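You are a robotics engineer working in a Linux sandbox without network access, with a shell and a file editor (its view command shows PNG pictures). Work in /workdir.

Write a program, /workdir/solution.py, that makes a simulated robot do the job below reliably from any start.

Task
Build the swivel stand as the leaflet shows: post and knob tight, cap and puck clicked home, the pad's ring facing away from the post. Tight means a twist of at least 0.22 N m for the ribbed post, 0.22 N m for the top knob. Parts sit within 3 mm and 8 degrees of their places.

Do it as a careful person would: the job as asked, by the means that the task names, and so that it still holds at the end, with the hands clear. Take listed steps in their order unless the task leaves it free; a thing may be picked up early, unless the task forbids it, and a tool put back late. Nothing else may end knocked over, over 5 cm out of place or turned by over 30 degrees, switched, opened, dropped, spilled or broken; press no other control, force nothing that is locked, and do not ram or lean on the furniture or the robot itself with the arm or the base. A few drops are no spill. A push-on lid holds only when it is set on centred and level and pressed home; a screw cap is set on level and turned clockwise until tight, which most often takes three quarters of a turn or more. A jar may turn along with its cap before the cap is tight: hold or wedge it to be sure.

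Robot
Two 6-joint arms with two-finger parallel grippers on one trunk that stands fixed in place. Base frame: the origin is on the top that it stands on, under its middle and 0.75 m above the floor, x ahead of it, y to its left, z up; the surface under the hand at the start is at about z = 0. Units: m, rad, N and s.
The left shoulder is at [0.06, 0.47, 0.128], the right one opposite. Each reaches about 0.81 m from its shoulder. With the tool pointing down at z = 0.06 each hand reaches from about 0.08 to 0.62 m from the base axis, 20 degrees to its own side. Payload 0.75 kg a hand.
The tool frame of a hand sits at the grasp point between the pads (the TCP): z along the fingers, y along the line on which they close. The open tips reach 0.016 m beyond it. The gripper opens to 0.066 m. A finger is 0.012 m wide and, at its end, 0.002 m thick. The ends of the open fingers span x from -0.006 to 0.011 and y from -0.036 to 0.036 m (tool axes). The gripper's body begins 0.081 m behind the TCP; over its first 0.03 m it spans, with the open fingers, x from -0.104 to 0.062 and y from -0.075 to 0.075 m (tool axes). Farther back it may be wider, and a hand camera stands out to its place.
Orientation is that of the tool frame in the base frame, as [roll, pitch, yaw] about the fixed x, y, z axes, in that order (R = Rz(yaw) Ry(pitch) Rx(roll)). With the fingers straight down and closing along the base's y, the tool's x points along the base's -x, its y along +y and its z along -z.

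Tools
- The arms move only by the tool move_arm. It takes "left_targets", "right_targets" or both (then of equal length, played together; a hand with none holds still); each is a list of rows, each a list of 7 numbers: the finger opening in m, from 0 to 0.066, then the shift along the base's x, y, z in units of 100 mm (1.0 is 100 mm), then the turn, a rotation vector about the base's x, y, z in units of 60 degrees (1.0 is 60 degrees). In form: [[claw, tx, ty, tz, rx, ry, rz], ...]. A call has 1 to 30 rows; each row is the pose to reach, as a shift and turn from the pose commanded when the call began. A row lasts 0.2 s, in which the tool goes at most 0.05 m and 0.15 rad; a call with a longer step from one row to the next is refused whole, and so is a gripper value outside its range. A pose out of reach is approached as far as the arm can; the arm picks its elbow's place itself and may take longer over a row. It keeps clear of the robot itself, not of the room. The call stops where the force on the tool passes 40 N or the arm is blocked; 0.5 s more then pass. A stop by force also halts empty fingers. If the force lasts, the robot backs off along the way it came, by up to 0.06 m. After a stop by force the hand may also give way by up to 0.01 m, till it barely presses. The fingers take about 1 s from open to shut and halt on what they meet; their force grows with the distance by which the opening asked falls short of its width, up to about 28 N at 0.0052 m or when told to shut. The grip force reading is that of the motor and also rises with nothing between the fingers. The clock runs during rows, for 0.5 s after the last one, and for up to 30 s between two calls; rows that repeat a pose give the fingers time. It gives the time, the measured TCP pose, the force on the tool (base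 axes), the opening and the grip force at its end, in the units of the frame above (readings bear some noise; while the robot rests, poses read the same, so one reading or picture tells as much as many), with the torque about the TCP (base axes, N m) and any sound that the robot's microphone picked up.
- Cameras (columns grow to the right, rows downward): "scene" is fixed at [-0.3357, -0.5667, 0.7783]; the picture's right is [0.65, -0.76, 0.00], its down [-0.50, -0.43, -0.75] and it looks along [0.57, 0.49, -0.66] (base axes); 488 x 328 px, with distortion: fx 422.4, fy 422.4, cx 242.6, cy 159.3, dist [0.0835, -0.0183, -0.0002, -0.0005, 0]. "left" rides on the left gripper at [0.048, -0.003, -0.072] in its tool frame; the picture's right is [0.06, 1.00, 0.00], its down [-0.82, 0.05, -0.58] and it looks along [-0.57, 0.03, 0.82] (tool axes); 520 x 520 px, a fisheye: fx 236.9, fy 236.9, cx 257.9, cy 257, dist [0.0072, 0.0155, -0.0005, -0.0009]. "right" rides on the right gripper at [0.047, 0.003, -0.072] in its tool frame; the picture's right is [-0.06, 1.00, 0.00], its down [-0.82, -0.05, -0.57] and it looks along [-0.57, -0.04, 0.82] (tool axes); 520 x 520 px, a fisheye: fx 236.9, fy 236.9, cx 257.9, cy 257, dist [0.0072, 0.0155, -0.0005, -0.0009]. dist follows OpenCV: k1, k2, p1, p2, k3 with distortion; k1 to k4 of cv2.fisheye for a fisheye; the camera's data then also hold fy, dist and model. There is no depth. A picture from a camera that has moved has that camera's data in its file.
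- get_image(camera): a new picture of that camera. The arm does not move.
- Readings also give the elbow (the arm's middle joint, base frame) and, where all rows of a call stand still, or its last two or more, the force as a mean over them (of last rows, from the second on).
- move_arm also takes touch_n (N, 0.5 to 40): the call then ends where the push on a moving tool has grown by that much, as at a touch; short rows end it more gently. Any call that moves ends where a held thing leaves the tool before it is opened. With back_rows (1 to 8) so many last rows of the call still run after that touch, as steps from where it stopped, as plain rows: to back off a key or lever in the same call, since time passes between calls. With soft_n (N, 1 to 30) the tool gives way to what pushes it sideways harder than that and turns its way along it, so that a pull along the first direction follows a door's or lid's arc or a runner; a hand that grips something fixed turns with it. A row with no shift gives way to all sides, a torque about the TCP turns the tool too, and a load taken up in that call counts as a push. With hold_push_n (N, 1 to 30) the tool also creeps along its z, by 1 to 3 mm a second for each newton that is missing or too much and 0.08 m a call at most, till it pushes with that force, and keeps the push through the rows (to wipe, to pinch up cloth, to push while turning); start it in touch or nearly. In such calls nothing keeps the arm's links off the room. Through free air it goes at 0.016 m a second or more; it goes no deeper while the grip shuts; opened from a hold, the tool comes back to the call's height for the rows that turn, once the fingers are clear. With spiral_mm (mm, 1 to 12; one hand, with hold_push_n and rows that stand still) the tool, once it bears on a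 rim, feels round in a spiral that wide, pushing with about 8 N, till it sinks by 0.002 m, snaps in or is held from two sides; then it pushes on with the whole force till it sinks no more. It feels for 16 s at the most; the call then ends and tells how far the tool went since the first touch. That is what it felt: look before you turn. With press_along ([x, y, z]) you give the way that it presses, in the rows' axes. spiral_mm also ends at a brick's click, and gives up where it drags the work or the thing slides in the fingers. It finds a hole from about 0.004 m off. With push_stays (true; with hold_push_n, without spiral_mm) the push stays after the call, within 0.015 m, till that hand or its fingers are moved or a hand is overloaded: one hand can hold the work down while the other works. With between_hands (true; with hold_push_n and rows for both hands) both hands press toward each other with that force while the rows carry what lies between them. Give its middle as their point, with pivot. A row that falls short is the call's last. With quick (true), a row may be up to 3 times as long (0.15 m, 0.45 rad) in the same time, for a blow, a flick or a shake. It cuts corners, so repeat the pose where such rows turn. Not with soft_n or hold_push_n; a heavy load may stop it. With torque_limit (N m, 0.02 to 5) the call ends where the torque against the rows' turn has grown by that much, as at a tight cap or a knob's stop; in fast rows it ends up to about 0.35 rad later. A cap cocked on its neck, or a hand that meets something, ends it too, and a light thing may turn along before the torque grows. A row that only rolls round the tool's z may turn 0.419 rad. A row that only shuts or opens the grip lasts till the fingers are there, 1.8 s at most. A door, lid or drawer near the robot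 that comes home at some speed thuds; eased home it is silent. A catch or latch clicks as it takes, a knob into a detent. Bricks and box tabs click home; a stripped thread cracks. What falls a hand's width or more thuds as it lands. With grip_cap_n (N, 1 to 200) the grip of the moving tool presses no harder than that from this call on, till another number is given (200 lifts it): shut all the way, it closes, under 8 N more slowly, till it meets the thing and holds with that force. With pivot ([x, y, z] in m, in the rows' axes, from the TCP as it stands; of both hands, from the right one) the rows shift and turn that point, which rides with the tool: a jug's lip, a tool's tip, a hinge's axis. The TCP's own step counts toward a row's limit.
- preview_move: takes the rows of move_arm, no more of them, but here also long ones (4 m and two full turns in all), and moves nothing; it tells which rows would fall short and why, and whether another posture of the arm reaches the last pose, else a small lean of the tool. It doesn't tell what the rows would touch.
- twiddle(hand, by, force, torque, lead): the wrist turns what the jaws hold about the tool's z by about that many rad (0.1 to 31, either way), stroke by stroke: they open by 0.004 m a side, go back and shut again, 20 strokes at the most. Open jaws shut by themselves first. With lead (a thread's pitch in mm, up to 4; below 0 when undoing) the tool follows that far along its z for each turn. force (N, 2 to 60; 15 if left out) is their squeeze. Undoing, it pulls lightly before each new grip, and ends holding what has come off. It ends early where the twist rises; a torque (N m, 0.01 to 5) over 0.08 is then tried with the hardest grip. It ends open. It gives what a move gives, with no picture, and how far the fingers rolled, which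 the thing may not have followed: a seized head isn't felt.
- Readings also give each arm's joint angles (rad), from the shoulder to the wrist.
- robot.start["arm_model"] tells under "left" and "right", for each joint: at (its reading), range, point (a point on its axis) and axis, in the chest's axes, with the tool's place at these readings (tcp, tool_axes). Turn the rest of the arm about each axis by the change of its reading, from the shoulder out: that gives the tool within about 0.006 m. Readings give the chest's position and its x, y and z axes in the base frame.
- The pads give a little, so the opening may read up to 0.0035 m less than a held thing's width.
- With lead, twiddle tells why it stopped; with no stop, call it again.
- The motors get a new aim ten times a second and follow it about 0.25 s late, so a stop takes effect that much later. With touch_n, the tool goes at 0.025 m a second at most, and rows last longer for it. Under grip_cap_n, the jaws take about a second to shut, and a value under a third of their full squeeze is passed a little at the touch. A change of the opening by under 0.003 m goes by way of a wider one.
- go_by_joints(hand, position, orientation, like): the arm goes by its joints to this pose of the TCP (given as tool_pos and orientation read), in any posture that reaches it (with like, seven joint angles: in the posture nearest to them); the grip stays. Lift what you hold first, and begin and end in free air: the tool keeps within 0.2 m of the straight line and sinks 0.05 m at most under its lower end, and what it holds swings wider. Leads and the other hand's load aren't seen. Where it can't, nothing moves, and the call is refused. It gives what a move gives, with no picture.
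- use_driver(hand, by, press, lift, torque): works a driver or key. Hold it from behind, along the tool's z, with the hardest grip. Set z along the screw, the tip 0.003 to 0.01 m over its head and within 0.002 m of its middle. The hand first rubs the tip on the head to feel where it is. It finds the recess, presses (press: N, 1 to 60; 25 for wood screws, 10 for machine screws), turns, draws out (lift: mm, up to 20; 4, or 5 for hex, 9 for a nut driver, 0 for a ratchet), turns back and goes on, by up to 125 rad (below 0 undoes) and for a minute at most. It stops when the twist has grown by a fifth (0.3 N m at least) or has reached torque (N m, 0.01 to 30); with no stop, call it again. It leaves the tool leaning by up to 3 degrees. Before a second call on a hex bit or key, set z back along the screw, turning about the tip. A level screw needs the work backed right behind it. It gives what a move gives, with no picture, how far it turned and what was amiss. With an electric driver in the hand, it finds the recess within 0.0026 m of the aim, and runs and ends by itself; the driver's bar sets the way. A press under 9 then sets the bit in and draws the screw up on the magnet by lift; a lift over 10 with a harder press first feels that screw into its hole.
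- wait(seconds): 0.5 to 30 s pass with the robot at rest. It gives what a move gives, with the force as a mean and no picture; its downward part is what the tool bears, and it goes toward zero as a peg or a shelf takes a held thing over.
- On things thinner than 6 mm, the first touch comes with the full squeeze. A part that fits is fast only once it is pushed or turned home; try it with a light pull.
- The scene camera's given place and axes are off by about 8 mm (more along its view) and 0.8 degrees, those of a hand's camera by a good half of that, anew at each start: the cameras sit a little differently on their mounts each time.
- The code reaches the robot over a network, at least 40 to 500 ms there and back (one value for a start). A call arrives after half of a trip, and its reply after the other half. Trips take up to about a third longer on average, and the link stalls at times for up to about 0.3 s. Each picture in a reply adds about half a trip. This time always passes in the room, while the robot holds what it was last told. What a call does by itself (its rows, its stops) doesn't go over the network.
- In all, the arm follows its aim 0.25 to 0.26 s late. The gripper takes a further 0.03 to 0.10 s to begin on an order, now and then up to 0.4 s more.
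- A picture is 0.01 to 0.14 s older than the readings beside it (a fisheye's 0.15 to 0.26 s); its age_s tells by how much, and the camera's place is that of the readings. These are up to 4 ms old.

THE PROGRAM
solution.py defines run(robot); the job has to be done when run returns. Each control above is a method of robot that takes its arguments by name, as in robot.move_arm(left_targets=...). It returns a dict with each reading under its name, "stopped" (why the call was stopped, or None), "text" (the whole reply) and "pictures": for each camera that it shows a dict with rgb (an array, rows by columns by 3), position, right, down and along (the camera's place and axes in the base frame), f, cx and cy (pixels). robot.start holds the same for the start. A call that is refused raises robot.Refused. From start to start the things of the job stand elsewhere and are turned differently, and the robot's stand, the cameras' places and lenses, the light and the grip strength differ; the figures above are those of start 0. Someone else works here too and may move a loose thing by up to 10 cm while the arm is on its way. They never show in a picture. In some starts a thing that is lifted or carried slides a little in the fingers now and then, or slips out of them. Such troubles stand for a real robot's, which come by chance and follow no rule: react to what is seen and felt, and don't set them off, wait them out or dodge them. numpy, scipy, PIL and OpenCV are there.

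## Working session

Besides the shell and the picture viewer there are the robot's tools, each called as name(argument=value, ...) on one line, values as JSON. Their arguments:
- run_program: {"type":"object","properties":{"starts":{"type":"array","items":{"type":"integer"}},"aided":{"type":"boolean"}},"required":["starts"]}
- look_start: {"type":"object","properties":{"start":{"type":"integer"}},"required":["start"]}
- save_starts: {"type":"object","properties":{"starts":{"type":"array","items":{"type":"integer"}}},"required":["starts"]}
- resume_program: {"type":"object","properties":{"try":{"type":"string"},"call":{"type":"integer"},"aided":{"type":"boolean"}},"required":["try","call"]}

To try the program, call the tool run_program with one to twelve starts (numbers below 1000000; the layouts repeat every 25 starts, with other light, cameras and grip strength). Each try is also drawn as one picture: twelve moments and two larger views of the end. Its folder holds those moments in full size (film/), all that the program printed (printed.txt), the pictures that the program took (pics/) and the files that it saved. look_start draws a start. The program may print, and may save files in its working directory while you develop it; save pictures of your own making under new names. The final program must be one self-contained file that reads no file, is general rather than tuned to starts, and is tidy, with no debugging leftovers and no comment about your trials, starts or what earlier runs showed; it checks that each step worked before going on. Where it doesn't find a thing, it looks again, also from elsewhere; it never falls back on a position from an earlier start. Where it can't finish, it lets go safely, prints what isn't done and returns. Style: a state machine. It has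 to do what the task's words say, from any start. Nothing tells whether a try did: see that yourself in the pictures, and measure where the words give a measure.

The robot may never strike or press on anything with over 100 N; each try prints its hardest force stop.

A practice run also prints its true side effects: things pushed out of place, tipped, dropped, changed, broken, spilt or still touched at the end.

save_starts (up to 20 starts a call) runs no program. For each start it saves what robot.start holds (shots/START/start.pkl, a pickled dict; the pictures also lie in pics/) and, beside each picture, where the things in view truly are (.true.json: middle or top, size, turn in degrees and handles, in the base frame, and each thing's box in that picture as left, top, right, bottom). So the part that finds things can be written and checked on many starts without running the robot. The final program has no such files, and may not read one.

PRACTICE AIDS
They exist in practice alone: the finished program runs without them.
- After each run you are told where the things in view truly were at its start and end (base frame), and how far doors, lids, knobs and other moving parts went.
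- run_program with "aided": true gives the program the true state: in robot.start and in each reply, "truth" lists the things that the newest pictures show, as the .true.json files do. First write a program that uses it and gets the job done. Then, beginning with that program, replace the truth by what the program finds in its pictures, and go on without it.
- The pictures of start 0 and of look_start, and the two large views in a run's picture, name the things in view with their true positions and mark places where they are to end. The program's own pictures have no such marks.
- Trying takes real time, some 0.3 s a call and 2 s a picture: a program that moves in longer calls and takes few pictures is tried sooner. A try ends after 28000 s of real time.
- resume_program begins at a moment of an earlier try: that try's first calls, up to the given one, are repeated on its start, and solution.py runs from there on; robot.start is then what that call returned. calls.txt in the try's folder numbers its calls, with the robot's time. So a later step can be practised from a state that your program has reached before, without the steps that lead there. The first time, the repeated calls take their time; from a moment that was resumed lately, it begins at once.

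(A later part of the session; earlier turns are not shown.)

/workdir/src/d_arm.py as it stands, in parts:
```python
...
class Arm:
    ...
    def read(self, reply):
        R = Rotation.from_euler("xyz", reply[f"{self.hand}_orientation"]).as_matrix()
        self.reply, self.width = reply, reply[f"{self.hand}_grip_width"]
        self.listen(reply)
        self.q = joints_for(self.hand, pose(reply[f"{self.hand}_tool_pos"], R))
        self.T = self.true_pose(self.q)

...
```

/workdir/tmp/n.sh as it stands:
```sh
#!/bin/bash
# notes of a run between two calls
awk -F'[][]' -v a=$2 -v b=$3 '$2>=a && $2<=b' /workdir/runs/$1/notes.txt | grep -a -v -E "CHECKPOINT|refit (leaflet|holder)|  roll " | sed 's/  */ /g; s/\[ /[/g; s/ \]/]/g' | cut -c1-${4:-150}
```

run_program(starts=[145,146,147,148,149,150,151,152,153,154,155,157])

```text
start 145: the program ran to its end; ended at 1706 s after 941 calls; force stops 0; side effects: none; picture: runs/030_start145/film.png
truly, at the start (base frame, m): round base plate middle [0.263, 0.035, 0.03], turned -109.0 degrees; steel slug middle [0.47, -0.048, 0.007], turned -80.0 degrees; steel slug middle [0.221, 0.228, 0.007], turned -14.0 degrees; steel slug middle [0.134, 0.071, 0.007], turned 153.0 degrees; steel slug middle [0.416, 0.145, 0.007], turned 179.0 degrees; base cover middle [0.234, 0.402, 0.017], turned 169.0 degrees; silver trim ring middle [0.144, 0.187, 0.004], turned -163.0 degrees; white glide ring middle [0.124, -0.217, 0.004], turned -174.0 degrees; white glide ring middle [0.381, -0.207, 0.004], turned 124.0 degrees; two armed collar middle [0.274, -0.17, 0.017], turned 122.0 degrees; pinned link middle [0.25, -0.315, 0.014], turned -102.0 degrees; pad socket middle [0.214, -0.456, 0.018], turned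 36.0 degrees; ring marked pad middle [0.405, -0.343, 0.069], turned -90.0 degrees; watch cradle middle [0.34, -0.452, 0.013], turned 82.0 degrees; ribbed post middle [0.387, 0.212, 0.043], turned -132.0 degrees; top knob middle [0.427, 0.04, 0.01], turned -34.0 degrees
truly, at the end (base frame, m): round base plate middle [0.207, -0.007, 0.03], turned -123.0 degrees; base cover middle [0.207, -0.007, 0.022], turned 113.0 degrees; silver trim ring middle [0.207, -0.007, 0.043], turned -168.0 degrees; white glide ring middle [0.208, -0.007, 0.091], turned -174.0 degrees; white glide ring middle [0.208, -0.007, 0.117], turned 112.0 degrees; two armed collar middle [0.224, -0.005, 0.112], turned -5.0 degrees; pinned link middle [0.205, -0.043, 0.118], turned -5.0 degrees; pad socket middle [0.159, -0.039, 0.137], turned -5.0 degrees; ring marked pad middle [0.158, -0.039, 0.196], turned -5.0 degrees; watch cradle middle [0.248, 0.032, 0.118], turned 151.0 degrees; ribbed post middle [0.207, -0.007, 0.09], turned 175.0 degrees; top knob middle [0.207, -0.007, 0.131], turned -64.0 degrees; red pin cap middle [0.249, -0.047, 0.127], turned 144.0 degrees; white watch puck middle [0.248, 0.032, 0.132], turned -102.0 degrees; spare link middle [0.32, -0.785, 0.008], turned 4.0 degrees; lead hank middle [0.461, -0.78, 0.011], turned -5.0 degrees
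next None sounds ss setbacks 1 min 50

start 146: the program ran to its end; ended at 1434 s after 999 calls; force stops 0; side effects: none; picture: runs/030_start146/film.png
truly, at the start (base frame, m): round base plate middle [0.189, -0.003, 0.03], turned 24.0 degrees; steel slug middle [0.391, -0.014, 0.007], turned 62.0 degrees; steel slug middle [0.234, 0.241, 0.007], turned 168.0 degrees; steel slug middle [0.2, -0.134, 0.007], turned 100.0 degrees; steel slug middle [0.327, 0.171, 0.007], turned 52.0 degrees; base cover middle [0.241, 0.392, 0.017], turned 179.0 degrees; silver trim ring middle [0.108, 0.143, 0.004], turned -22.0 degrees; white glide ring middle [0.417, -0.113, 0.004], turned -124.0 degrees; white glide ring middle [0.567, -0.27, 0.004], turned -102.0 degrees; two armed collar middle [0.327, -0.23, 0.017], turned 29.0 degrees; pinned link middle [0.284, -0.36, 0.014], turned 23.0 degrees; pad socket middle [0.462, -0.386, 0.018], turned 124.0 degrees; ring marked pad middle [0.405, -0.393, 0.069], turned -90.0 degrees; watch cradle middle [0.133, -0.215, 0.013], turned -30.0 degrees; ribbed post middle [0.427, 0.292, 0.043], turned 96.0 degrees; top knob middle [0.36, 0.045, 0.01], turned 153.0 degrees
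truly, at the end (base frame, m): round base plate middle [0.215, -0.011, 0.03], turned 43.0 degrees; base cover middle [0.214, -0.01, 0.022], turned 138.0 degrees; silver trim ring middle [0.214, -0.011, 0.043], turned 7.0 degrees; white glide ring middle [0.214, -0.011, 0.091], turned -98.0 degrees; white glide ring middle [0.215, -0.011, 0.117], turned 43.0 degrees; two armed collar middle [0.23, -0.006, 0.112], turned 7.0 degrees; pinned link middle [0.22, -0.047, 0.118], turned 8.0 degrees; pad socket middle [0.175, -0.054, 0.137], turned 8.0 degrees; ring marked pad middle [0.174, -0.054, 0.196], turned 8.0 degrees; watch cradle middle [0.245, 0.036, 0.118], turned 30.0 degrees; ribbed post middle [0.215, -0.011, 0.09], turned 85.0 degrees; top knob middle [0.215, -0.011, 0.131], turned 144.0 degrees; red pin cap middle [0.264, -0.041, 0.127], turned 130.0 degrees; white watch puck middle [0.245, 0.036, 0.132], turned 24.0 degrees; spare link middle [0.32, -0.835, 0.008], turned 4.0 degrees
next None sounds ss setbacks 1 min 45

start 147: the program ran to its end; ended at 1941 s after 1044 calls; force stops 0; side effects: none; picture: runs/030_start147/film.png
truly, at the start (base frame, m): round base plate middle [0.348, 0.006, 0.03], turned 153.0 degrees; steel slug middle [0.449, 0.125, 0.007], turned -85.0 degrees; steel slug middle [0.274, 0.23, 0.007], turned 171.0 degrees; steel slug middle [0.211, 0.051, 0.007], turned -15.0 degrees; steel slug middle [0.137, 0.077, 0.007], turned -165.0 degrees; base cover middle [0.356, 0.413, 0.017], turned 106.0 degrees; silver trim ring middle [0.326, 0.135, 0.004], turned 175.0 degrees; white glide ring middle [0.323, -0.213, 0.004], turned 141.0 degrees; white glide ring middle [0.214, 0.174, 0.004],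 turned 66.0 degrees; two armed collar middle [0.144, -0.286, 0.017], turned 65.0 degrees; pinned link middle [0.144, -0.136, 0.014], turned 114.0 degrees; pad socket middle [0.217, -0.164, 0.018], turned 5.0 degrees; ring marked pad middle [0.405, -0.343, 0.069], turned -90.0 degrees; watch cradle middle [0.322, -0.466, 0.013], turned 47.0 degrees; ribbed post middle [0.447, 0.251, 0.043], turned 123.0 degrees; top knob middle [0.134, 0.012, 0.01], turned -107.0 degrees
truly, at the end (base frame, m): round base plate middle [0.253, -0.021, 0.03], turned 129.0 degrees; base cover middle [0.253, -0.021, 0.022], turned 44.0 degrees; silver trim ring middle [0.253, -0.021, 0.043], turned 160.0 degrees; white glide ring middle [0.253, -0.021, 0.117], turned 148.0 degrees; two armed collar middle [0.269, -0.021, 0.112], turned -13.0 degrees; pinned link middle [0.245, -0.056, 0.118], turned -13.0 degrees; pad socket middle [0.201, -0.046, 0.137], turned 167.0 degrees; ring marked pad middle [0.2, -0.045, 0.196], turned -14.0 degrees; watch cradle middle [0.297, 0.012, 0.118], turned 51.0 degrees; ribbed post middle [0.253, -0.021, 0.09], turned 71.0 degrees; top knob middle [0.253, -0.021, 0.131], turned -140.0 degrees; red pin cap middle [0.288, -0.066, 0.127], turned 178.0 degrees; white watch puck middle [0.297, 0.012, 0.132], turned -27.0 degrees; spare link middle [0.32, -0.785, 0.008], turned 4.0 degrees; lead hank middle [0.461, -0.78, 0.011], turned -5.0 degrees
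next None sounds ssps setbacks 2 min 54

start 148: the program ran to its end; ended at 1602 s after 1013 calls; force stops 0; side effects: none; picture: runs/030_start148/film.png
truly, at the start (base frame, m): round base plate middle [0.407, 0.001, 0.03], turned 107.0 degrees; steel slug middle [0.255, 0.018, 0.007], turned 112.0 degrees; steel slug middle [0.229, 0.208, 0.007], turned -74.0 degrees; steel slug middle [0.356, 0.183, 0.007], turned 75.0 degrees; steel slug middle [0.155, -0.013, 0.007], turned 146.0 degrees; base cover middle [0.225, 0.458, 0.017], turned -94.0 degrees; silver trim ring middle [0.108, 0.22, 0.004], turned -129.0 degrees; white glide ring middle [0.2, -0.116, 0.004], turned -86.0 degrees; white glide ring middle [0.52, -0.255, 0.004], turned -6.0 degrees; two armed collar middle [0.283, -0.194, 0.017], turned -90.0 degrees; pinned link middle [0.195, -0.314, 0.014], turned 62.0 degrees; pad socket middle [0.48, -0.403, 0.018], turned 124.0 degrees; ring marked pad middle [0.405, -0.343, 0.069], turned -90.0 degrees; watch cradle middle [0.373, -0.21, 0.013], turned -43.0 degrees; ribbed post middle [0.291, 0.201, 0.043], turned -76.0 degrees; top knob middle [0.253, 0.128, 0.01], turned -95.0 degrees
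truly, at the end (base frame, m): round base plate middle [0.177, 0.017, 0.03], turned 88.0 degrees; base cover middle [0.177, 0.017, 0.022], turned -155.0 degrees; silver trim ring middle [0.177, 0.017, 0.043], turned -136.0 degrees; white glide ring middle [0.177, 0.017, 0.117], turned -30.0 degrees; two armed collar middle [0.192, 0.015, 0.112], turned -17.0 degrees; pinned link middle [0.166, -0.018, 0.118], turned -18.0 degrees; pad socket middle [0.122, -0.005, 0.136], turned 162.0 degrees; ring marked pad middle [0.119, -0.006, 0.194], turned -18.0 degrees; watch cradle middle [0.223, 0.046, 0.118], turned -14.0 degrees; ribbed post middle [0.177, 0.017, 0.09], turned -118.0 degrees; top knob middle [0.177, 0.017, 0.131], turned 107.0 degrees; red pin cap middle [0.208, -0.031, 0.127], turned -5.0 degrees; white watch puck middle [0.223, 0.046, 0.132], turned 0.0 degrees; spare link middle [0.32, -0.785, 0.008], turned 4.0 degrees; lead hank middle [0.461, -0.78, 0.011], turned -5.0 degrees
next None sounds ssps setbacks 2 min 46

start 149: the program ran to its end; ended at 1512 s after 1036 calls; force stops 0; side effects: none; picture: runs/030_start149/film.png
truly, at the start (base frame, m): round base plate middle [0.342, 0.062, 0.03], turned -97.0 degrees; steel slug middle [0.45, 0.286, 0.007], turned -2.0 degrees; steel slug middle [0.075, 0.093, 0.007], turned -64.0 degrees; steel slug middle [0.377, -0.094, 0.007], turned 67.0 degrees; steel slug middle [0.175, -0.033, 0.007], turned 106.0 degrees; base cover middle [0.334, 0.346, 0.017], turned -167.0 degrees; silver trim ring middle [0.174, 0.176, 0.004], turned -22.0 degrees; white glide ring middle [0.237, -0.092, 0.004], turned 83.0 degrees; white glide ring middle [0.418, -0.185, 0.004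], turned 49.0 degrees; two armed collar middle [0.552, -0.306, 0.017], turned -103.0 degrees; pinned link middle [0.307, -0.419, 0.014], turned -30.0 degrees; pad socket middle [0.387, -0.261, 0.018], turned 42.0 degrees; ring marked pad middle [0.405, -0.343, 0.069], turned -90.0 degrees; watch cradle middle [0.298, -0.321, 0.013], turned 57.0 degrees; ribbed post middle [0.196, 0.336, 0.043], turned -177.0 degrees; top knob middle [0.136, -0.277, 0.01], turned -4.0 degrees
truly, at the end (base frame, m): round base plate middle [0.212, -0.006, 0.03], turned -121.0 degrees; base cover middle [0.212, -0.007, 0.022], turned 143.0 degrees; silver trim ring middle [0.212, -0.007, 0.043], turned -40.0 degrees; white glide ring middle [0.212, -0.006, 0.117], turned 43.0 degrees; two armed collar middle [0.228, -0.008, 0.112], turned -19.0 degrees; pinned link middle [0.201, -0.041, 0.118], turned -18.0 degrees; pad socket middle [0.158, -0.027, 0.137], turned 161.0 degrees; ring marked pad middle [0.157, -0.027, 0.196], turned -19.0 degrees; watch cradle middle [0.26, 0.022, 0.118], turned 21.0 degrees; ribbed post middle [0.212, -0.006, 0.09], turned 105.0 degrees; top knob middle [0.212, -0.006, 0.131], turned -4.0 degrees; red pin cap middle [0.243, -0.055, 0.127], turned 58.0 degrees; white watch puck middle [0.26, 0.022, 0.132], turned -74.0 degrees; spare link middle [0.32, -0.785, 0.008], turned 4.0 degrees; lead hank middle [0.461, -0.78, 0.011], turned -5.0 degrees
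next None sounds ss setbacks 1 min 45

start 150: the program ran to its end; ended at 1779 s after 1118 calls; force stops 0; side effects: none; picture: runs/030_start150/film.png
truly, at the start (base frame, m): round base plate middle [0.176, 0.155, 0.03], turned -30.0 degrees; steel slug middle [0.379, 0.02, 0.007], turned -6.0 degrees; steel slug middle [0.446, 0.084, 0.007], turned 88.0 degrees; steel slug middle [0.316, 0.169, 0.007], turned -134.0 degrees; steel slug middle [0.3, 0.231, 0.007], turned 4.0 degrees; base cover middle [0.227, 0.424, 0.017], turned 110.0 degrees; silver trim ring middle [0.297, -0.039, 0.004], turned 21.0 degrees; white glide ring middle [0.224, -0.02, 0.004], turned -34.0 degrees; white glide ring middle [0.373, -0.062, 0.004], turned 168.0 degrees; two armed collar middle [0.288, -0.217, 0.017], turned 165.0 degrees; pinned link middle [0.536, -0.378, 0.014], turned -73.0 degrees; pad socket middle [0.2, -0.091, 0.018], turned -76.0 degrees; ring marked pad middle [0.405, -0.343, 0.069], turned -90.0 degrees; watch cradle middle [0.198, -0.247, 0.013], turned 81.0 degrees; ribbed post middle [0.318, 0.045, 0.043], turned 18.0 degrees; top knob middle [0.44, -0.175, 0.01], turned 149.0 degrees
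truly, at the end (base frame, m): round base plate middle [0.197, -0.004, 0.03], turned -39.0 degrees; base cover middle [0.198, -0.005, 0.022], turned 44.0 degrees; silver trim ring middle [0.197, -0.005, 0.043], turned -13.0 degrees; white glide ring middle [0.197, -0.004, 0.117], turned -30.0 degrees; two armed collar middle [0.213, -0.006, 0.112], turned -18.0 degrees; pinned link middle [0.186, -0.039, 0.118], turned -17.0 degrees; pad socket middle [0.143, -0.026, 0.137], turned -18.0 degrees; ring marked pad middle [0.142, -0.025, 0.196], turned -18.0 degrees; watch cradle middle [0.245, 0.024, 0.118], turned 81.0 degrees; ribbed post middle [0.197, -0.004, 0.09], turned -22.0 degrees; top knob middle [0.197, -0.004, 0.131], turned 171.0 degrees; red pin cap middle [0.228, -0.052, 0.127], turned -15.0 degrees; white watch puck middle [0.245, 0.024, 0.132], turned 149.0 degrees; spare link middle [0.32, -0.785, 0.008], turned 4.0 degrees; lead hank middle [0.461, -0.78, 0.011], turned -5.0 degrees
next None sounds ss setbacks 5 min 50

start 151: the program ran to its end; ended at 1435 s after 1008 calls; force stops 0; side effects: none; picture: runs/030_start151/film.png
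truly, at the start (base frame, m): round base plate middle [0.392, 0.036, 0.03], turned 174.0 degrees; steel slug middle [0.208, 0.173, 0.007], turned -177.0 degrees; steel slug middle [0.262, 0.221, 0.007], turned -149.0 degrees; steel slug middle [0.262, 0.115, 0.007], turned 103.0 degrees; steel slug middle [0.151, 0.007, 0.007], turned 18.0 degrees; base cover middle [0.309, 0.423, 0.017], turned 131.0 degrees; silver trim ring middle [0.275, 0.286, 0.004], turned 152.0 degrees; white glide ring middle [0.083, -0.117, 0.004], turned 90.0 degrees; white glide ring middle [0.449, -0.227, 0.004], turned -179.0 degrees; two armed collar middle [0.315, -0.166, 0.017], turned 130.0 degrees; pinned link middle [0.208, -0.395, 0.014], turned -108.0 degrees; pad socket middle [0.41, -0.084, 0.018], turned -64.0 degrees; ring marked pad middle [0.405, -0.343, 0.069], turned -90.0 degrees; watch cradle middle [0.52, -0.334, 0.013], turned 179.0 degrees; ribbed post middle [0.117, 0.181, 0.043], turned 135.0 degrees; top knob middle [0.33, -0.276, 0.01], turned -149.0 degrees
truly, at the end (base frame, m): round base plate middle [0.255, -0.018, 0.03], turned 163.0 degrees; base cover middle [0.255, -0.018, 0.022], turned 82.0 degrees; silver trim ring middle [0.255, -0.017, 0.043], turned 118.0 degrees; white glide ring middle [0.255, -0.017, 0.117], turned 142.0 degrees; two armed collar middle [0.271, -0.018, 0.112], turned -14.0 degrees; pinned link middle [0.246, -0.053, 0.118], turned -13.0 degrees; pad socket middle [0.202, -0.042, 0.137], turned -14.0 degrees; ring marked pad middle [0.201, -0.042, 0.196], turned -14.0 degrees; watch cradle middle [0.3, 0.015, 0.118], turned 135.0 degrees; ribbed post middle [0.255, -0.018, 0.09], turned 133.0 degrees; top knob middle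 [0.255, -0.018, 0.131], turned -35.0 degrees; red pin cap middle [0.289, -0.063, 0.127], turned -28.0 degrees; white watch puck middle [0.3, 0.015, 0.132], turned -45.0 degrees; spare link middle [0.32, -0.785, 0.008], turned 4.0 degrees; lead hank middle [0.461, -0.78, 0.011], turned -5.0 degrees
next None sounds ss setbacks 2 min 44

start 152: the program ran to its end; ended at 1375 s after 990 calls; force stops 0; side effects: none; picture: runs/030_start152/film.png
truly, at the start (base frame, m): round base plate middle [0.35, -0.02, 0.03], turned 176.0 degrees; steel slug middle [0.414, 0.213, 0.007], turned 89.0 degrees; steel slug middle [0.453, 0.261, 0.007], turned 67.0 degrees; steel slug middle [0.126, 0.004, 0.007], turned -96.0 degrees; steel slug middle [0.228, 0.113, 0.007], turned -94.0 degrees; base cover middle [0.209, 0.365, 0.017], turned 97.0 degrees; silver trim ring middle [0.165, -0.092, 0.004], turned -109.0 degrees; white glide ring middle [0.329, -0.26, 0.004], turned -33.0 degrees; white glide ring middle [0.237, -0.13, 0.004], turned 16.0 degrees; two armed collar middle [0.535, -0.32, 0.017], turned -44.0 degrees; pinned link middle [0.451, -0.53, 0.014], turned -125.0 degrees; pad socket middle [0.434, -0.166, 0.018], turned 120.0 degrees; ring marked pad middle [0.405, -0.393, 0.069], turned -90.0 degrees; watch cradle middle [0.141, -0.361, 0.013], turned 30.0 degrees; ribbed post middle [0.365, 0.129, 0.043], turned -168.0 degrees; top knob middle [0.119, -0.283, 0.01], turned -90.0 degrees
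truly, at the end (base frame, m): round base plate middle [0.245, -0.015, 0.03], turned -172.0 degrees; base cover middle [0.245, -0.015, 0.022], turned 3.0 degrees; silver trim ring middle [0.246, -0.015, 0.043], turned -111.0 degrees; white glide ring middle [0.245, -0.015, 0.117], turned -16.0 degrees; white glide ring middle [0.245, -0.016, 0.091], turned 7.0 degrees; two armed collar middle [0.261, -0.015, 0.112], turned -9.0 degrees; pinned link middle [0.24, -0.05, 0.118], turned -9.0 degrees; pad socket middle [0.196, -0.043, 0.137], turned 171.0 degrees; ring marked pad middle [0.195, -0.043, 0.196], turned -9.0 degrees; watch cradle middle [0.287, 0.021, 0.118], turned -170.0 degrees; ribbed post middle [0.245, -0.015, 0.09], turned 140.0 degrees; top knob middle [0.245, -0.015, 0.131], turned -116.0 degrees; red pin cap middle [0.284, -0.058, 0.127], turned 167.0 degrees; white watch puck middle [0.287, 0.021, 0.132], turned -37.0 degrees; spare link middle [0.32, -0.835, 0.008], turned 4.0 degrees; lead hank middle [0.461, -0.83, 0.011], turned -5.0 degrees
next None sounds sspsps setbacks 2 min 43

start 153: the program ran to its end; ended at 1462 s after 936 calls; force stops 0; side effects: none; picture: runs/030_start153/film.png
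truly, at the start (base frame, m): round base plate middle [0.311, 0.035, 0.03], turned 32.0 degrees; steel slug middle [0.307, 0.328, 0.007], turned -65.0 degrees; steel slug middle [0.535, 0.278, 0.007], turned 54.0 degrees; steel slug middle [0.296, 0.173, 0.007], turned -87.0 degrees; steel slug middle [0.398, 0.226, 0.007], turned 150.0 degrees; base cover middle [0.435, 0.455, 0.017], turned -177.0 degrees; silver trim ring middle [0.189, 0.329, 0.004], turned -164.0 degrees; white glide ring middle [0.115, -0.06, 0.004], turned -65.0 degrees; white glide ring middle [0.271, 0.252, 0.004], turned 104.0 degrees; two armed collar middle [0.296, -0.169, 0.017], turned -62.0 degrees; pinned link middle [0.203, -0.209, 0.014], turned -92.0 degrees; pad socket middle [0.399, -0.118, 0.018], turned -20.0 degrees; ring marked pad middle [0.405, -0.343, 0.069], turned -90.0 degrees; watch cradle middle [0.136, -0.336, 0.013], turned -93.0 degrees; ribbed post middle [0.167, 0.098, 0.043], turned 104.0 degrees; top knob middle [0.317, -0.32, 0.01], turned -106.0 degrees
truly, at the end (base frame, m): round base plate middle [0.241, -0.016, 0.03], turned 28.0 degrees; base cover middle [0.241, -0.016, 0.022], turned 130.0 degrees; silver trim ring middle [0.241, -0.017, 0.043], turned 169.0 degrees; white glide ring middle [0.241, -0.016, 0.091], turned -78.0 degrees; white glide ring middle [0.241, -0.016, 0.117], turned 77.0 degrees; two armed collar middle [0.256, -0.02, 0.112], turned -23.0 degrees; pinned link middle [0.227, -0.049, 0.118], turned -24.0 degrees; pad socket middle [0.186, -0.031, 0.137], turned -24.0 degrees; ring marked pad middle [0.185, -0.031, 0.196], turned -25.0 degrees; watch cradle middle [0.29, 0.008, 0.118], turned 36.0 degrees; ribbed post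 middle [0.241, -0.016, 0.09], turned 96.0 degrees; top knob middle [0.241, -0.016, 0.131], turned 130.0 degrees; red pin cap middle [0.268, -0.067, 0.127], turned 122.0 degrees; white watch puck middle [0.29, 0.008, 0.132], turned -97.0 degrees; spare link middle [0.32, -0.785, 0.008], turned 4.0 degrees; lead hank middle [0.461, -0.78, 0.011], turned -5.0 degrees
next None sounds ss setbacks 1 min 44

start 154: the program ran to its end; ended at 1989 s after 1063 calls; force stops 0; side effects: none; picture: runs/030_start154/film.png
truly, at the start (base frame, m): round base plate middle [0.308, 0.009, 0.03], turned -91.0 degrees; steel slug middle [0.365, 0.389, 0.007], turned 8.0 degrees; steel slug middle [0.145, 0.102, 0.007], turned 26.0 degrees; steel slug middle [0.202, 0.021, 0.007], turned 128.0 degrees; steel slug middle [0.436, 0.137, 0.007], turned 116.0 degrees; base cover middle [0.133, 0.313, 0.017], turned -105.0 degrees; silver trim ring middle [0.316, 0.125, 0.004], turned 117.0 degrees; white glide ring middle [0.111, -0.282, 0.004], turned -32.0 degrees; white glide ring middle [0.122, -0.041, 0.004], turned 86.0 degrees; two armed collar middle [0.477, -0.23, 0.017], turned -89.0 degrees; pinned link middle [0.325, -0.262, 0.014], turned 24.0 degrees; pad socket middle [0.413, -0.121, 0.018], turned -173.0 degrees; ring marked pad middle [0.405, -0.393, 0.069], turned -90.0 degrees; watch cradle middle [0.242, -0.384, 0.013], turned -29.0 degrees; ribbed post middle [0.427, 0.362, 0.043], turned 66.0 degrees; top knob middle [0.262, -0.141, 0.01], turned 38.0 degrees
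truly, at the end (base frame, m): round base plate middle [0.246, -0.026, 0.03], turned -114.0 degrees; base cover middle [0.246, -0.026, 0.022], turned -45.0 degrees; silver trim ring middle [0.246, -0.026, 0.043], turned 95.0 degrees; white glide ring middle [0.246, -0.026, 0.117], turned -55.0 degrees; white glide ring middle [0.246, -0.026, 0.091], turned 64.0 degrees; two armed collar middle [0.261, -0.033, 0.112], turned -33.0 degrees; pinned link middle [0.226, -0.057, 0.118], turned -33.0 degrees; pad socket middle [0.188, -0.033, 0.137], turned 146.0 degrees; ring marked pad middle [0.187, -0.032, 0.196], turned -34.0 degrees; watch cradle middle [0.299, -0.011, 0.118], turned 0.0 degrees; ribbed post middle [0.246, -0.026, 0.09], turned -22.0 degrees; top knob middle [0.246, -0.026, 0.131], turned 144.0 degrees; red pin cap middle [0.263, -0.081, 0.127], turned 168.0 degrees; white watch puck middle [0.299, -0.011, 0.132], turned 22.0 degrees; spare link middle [0.32, -0.835, 0.008], turned 4.0 degrees
next None sounds ss setbacks 2 min 55

start 155: the program ran to its end; ended at 1508 s after 984 calls; force stops 0; side effects: none; picture: runs/030_start155/film.png
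truly, at the start (base frame, m): round base plate middle [0.202, 0.157, 0.03], turned -74.0 degrees; steel slug middle [0.447, 0.262, 0.007], turned -30.0 degrees; steel slug middle [0.433, 0.162, 0.007], turned 156.0 degrees; steel slug middle [0.35, -0.136, 0.007], turned -99.0 degrees; steel slug middle [0.394, 0.298, 0.007], turned 3.0 degrees; base cover middle [0.243, 0.46, 0.017], turned -144.0 degrees; silver trim ring middle [0.296, -0.02, 0.004], turned -103.0 degrees; white glide ring middle [0.223, -0.097, 0.004], turned -125.0 degrees; white glide ring middle [0.423, 0.029, 0.004], turned 107.0 degrees; two armed collar middle [0.148, -0.261, 0.017], turned -80.0 degrees; pinned link middle [0.504, -0.349, 0.014], turned 113.0 degrees; pad socket middle [0.259, -0.164, 0.018], turned -98.0 degrees; ring marked pad middle [0.405, -0.343, 0.069], turned -90.0 degrees; watch cradle middle [0.297, -0.396, 0.013], turned -110.0 degrees; ribbed post middle [0.149, 0.296, 0.043], turned 114.0 degrees; top knob middle [0.428, -0.154, 0.01], turned -133.0 degrees
truly, at the end (base frame, m): round base plate middle [0.176, -0.011, 0.03], turned -92.0 degrees; base cover middle [0.176, -0.011, 0.022], turned 147.0 degrees; silver trim ring middle [0.177, -0.011, 0.043], turned -149.0 degrees; white glide ring middle [0.176, -0.011, 0.117], turned -129.0 degrees; two armed collar middle [0.192, -0.014, 0.112], turned -20.0 degrees; pinned link middle [0.164, -0.045, 0.118], turned -20.0 degrees; pad socket middle [0.121, -0.03, 0.137], turned 160.0 degrees; ring marked pad middle [0.121, -0.03, 0.196], turned -20.0 degrees; watch cradle middle [0.224, 0.016, 0.118], turned -10.0 degrees; ribbed post middle [0.176, -0.011, 0.09], turned 77.0 degrees; top knob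 middle [0.176, -0.011, 0.131], turned -131.0 degrees; red pin cap middle [0.206, -0.06, 0.127], turned 39.0 degrees; white watch puck middle [0.224, 0.016, 0.132], turned -39.0 degrees; spare link middle [0.32, -0.785, 0.008], turned 4.0 degrees; lead hank middle [0.461, -0.78, 0.011], turned -5.0 degrees
next None sounds ss setbacks 0 min 44

start 157: the program ran to its end; ended at 1723 s after 980 calls; force stops 0; side effects: none; picture: runs/030_start157/film.png
truly, at the start (base frame, m): round base plate middle [0.278, -0.009, 0.03], turned 1.0 degrees; steel slug middle [0.431, 0.141, 0.007], turned 48.0 degrees; steel slug middle [0.475, 0.273, 0.007], turned -172.0 degrees; steel slug middle [0.4, -0.053, 0.007], turned -65.0 degrees; steel slug middle [0.174, 0.15, 0.007], turned 23.0 degrees; base cover middle [0.251, 0.406, 0.017], turned -160.0 degrees; silver trim ring middle [0.43, 0.075, 0.004], turned 179.0 degrees; white glide ring middle [0.085, 0.024, 0.004], turned -43.0 degrees; white glide ring middle [0.26, 0.15, 0.004], turned -60.0 degrees; two armed collar middle [0.154, -0.35, 0.017], turned -2.0 degrees; pinned link middle [0.35, -0.285, 0.014], turned -89.0 degrees; pad socket middle [0.24, -0.123, 0.018], turned -74.0 degrees; ring marked pad middle [0.405, -0.343, 0.069], turned -90.0 degrees; watch cradle middle [0.275, -0.207, 0.013], turned 33.0 degrees; ribbed post middle [0.385, 0.239, 0.043], turned -96.0 degrees; top knob middle [0.346, -0.142, 0.01], turned -66.0 degrees
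truly, at the end (base frame, m): round base plate middle [0.202, -0.016, 0.03], turned 1.0 degrees; base cover middle [0.202, -0.015, 0.022], turned 156.0 degrees; silver trim ring middle [0.202, -0.016, 0.043], turned -158.0 degrees; white glide ring middle [0.203, -0.016, 0.091], turned -88.0 degrees; white glide ring middle [0.202, -0.016, 0.117], turned -95.0 degrees; two armed collar middle [0.218, -0.013, 0.112], turned -3.0 degrees; pinned link middle [0.201, -0.052, 0.118], turned -2.0 degrees; pad socket middle [0.156, -0.05, 0.137], turned 177.0 degrees; ring marked pad middle [0.155, -0.05, 0.196], turned -3.0 degrees; watch cradle middle [0.241, 0.025, 0.118], turned 53.0 degrees; ribbed post middle [0.202, -0.016, 0.09], turned -145.0 degrees; top knob middle [0.202, -0.016, 0.131], turned -66.0 degrees; red pin cap middle [0.245, -0.054, 0.127], turned -14.0 degrees; white watch puck middle [0.241, 0.025, 0.132], turned -135.0 degrees; spare link middle [0.32, -0.785, 0.008], turned 4.0 degrees; lead hank middle [0.461, -0.78, 0.011], turned -5.0 degrees
next None sounds ss setbacks 0 min 48
```

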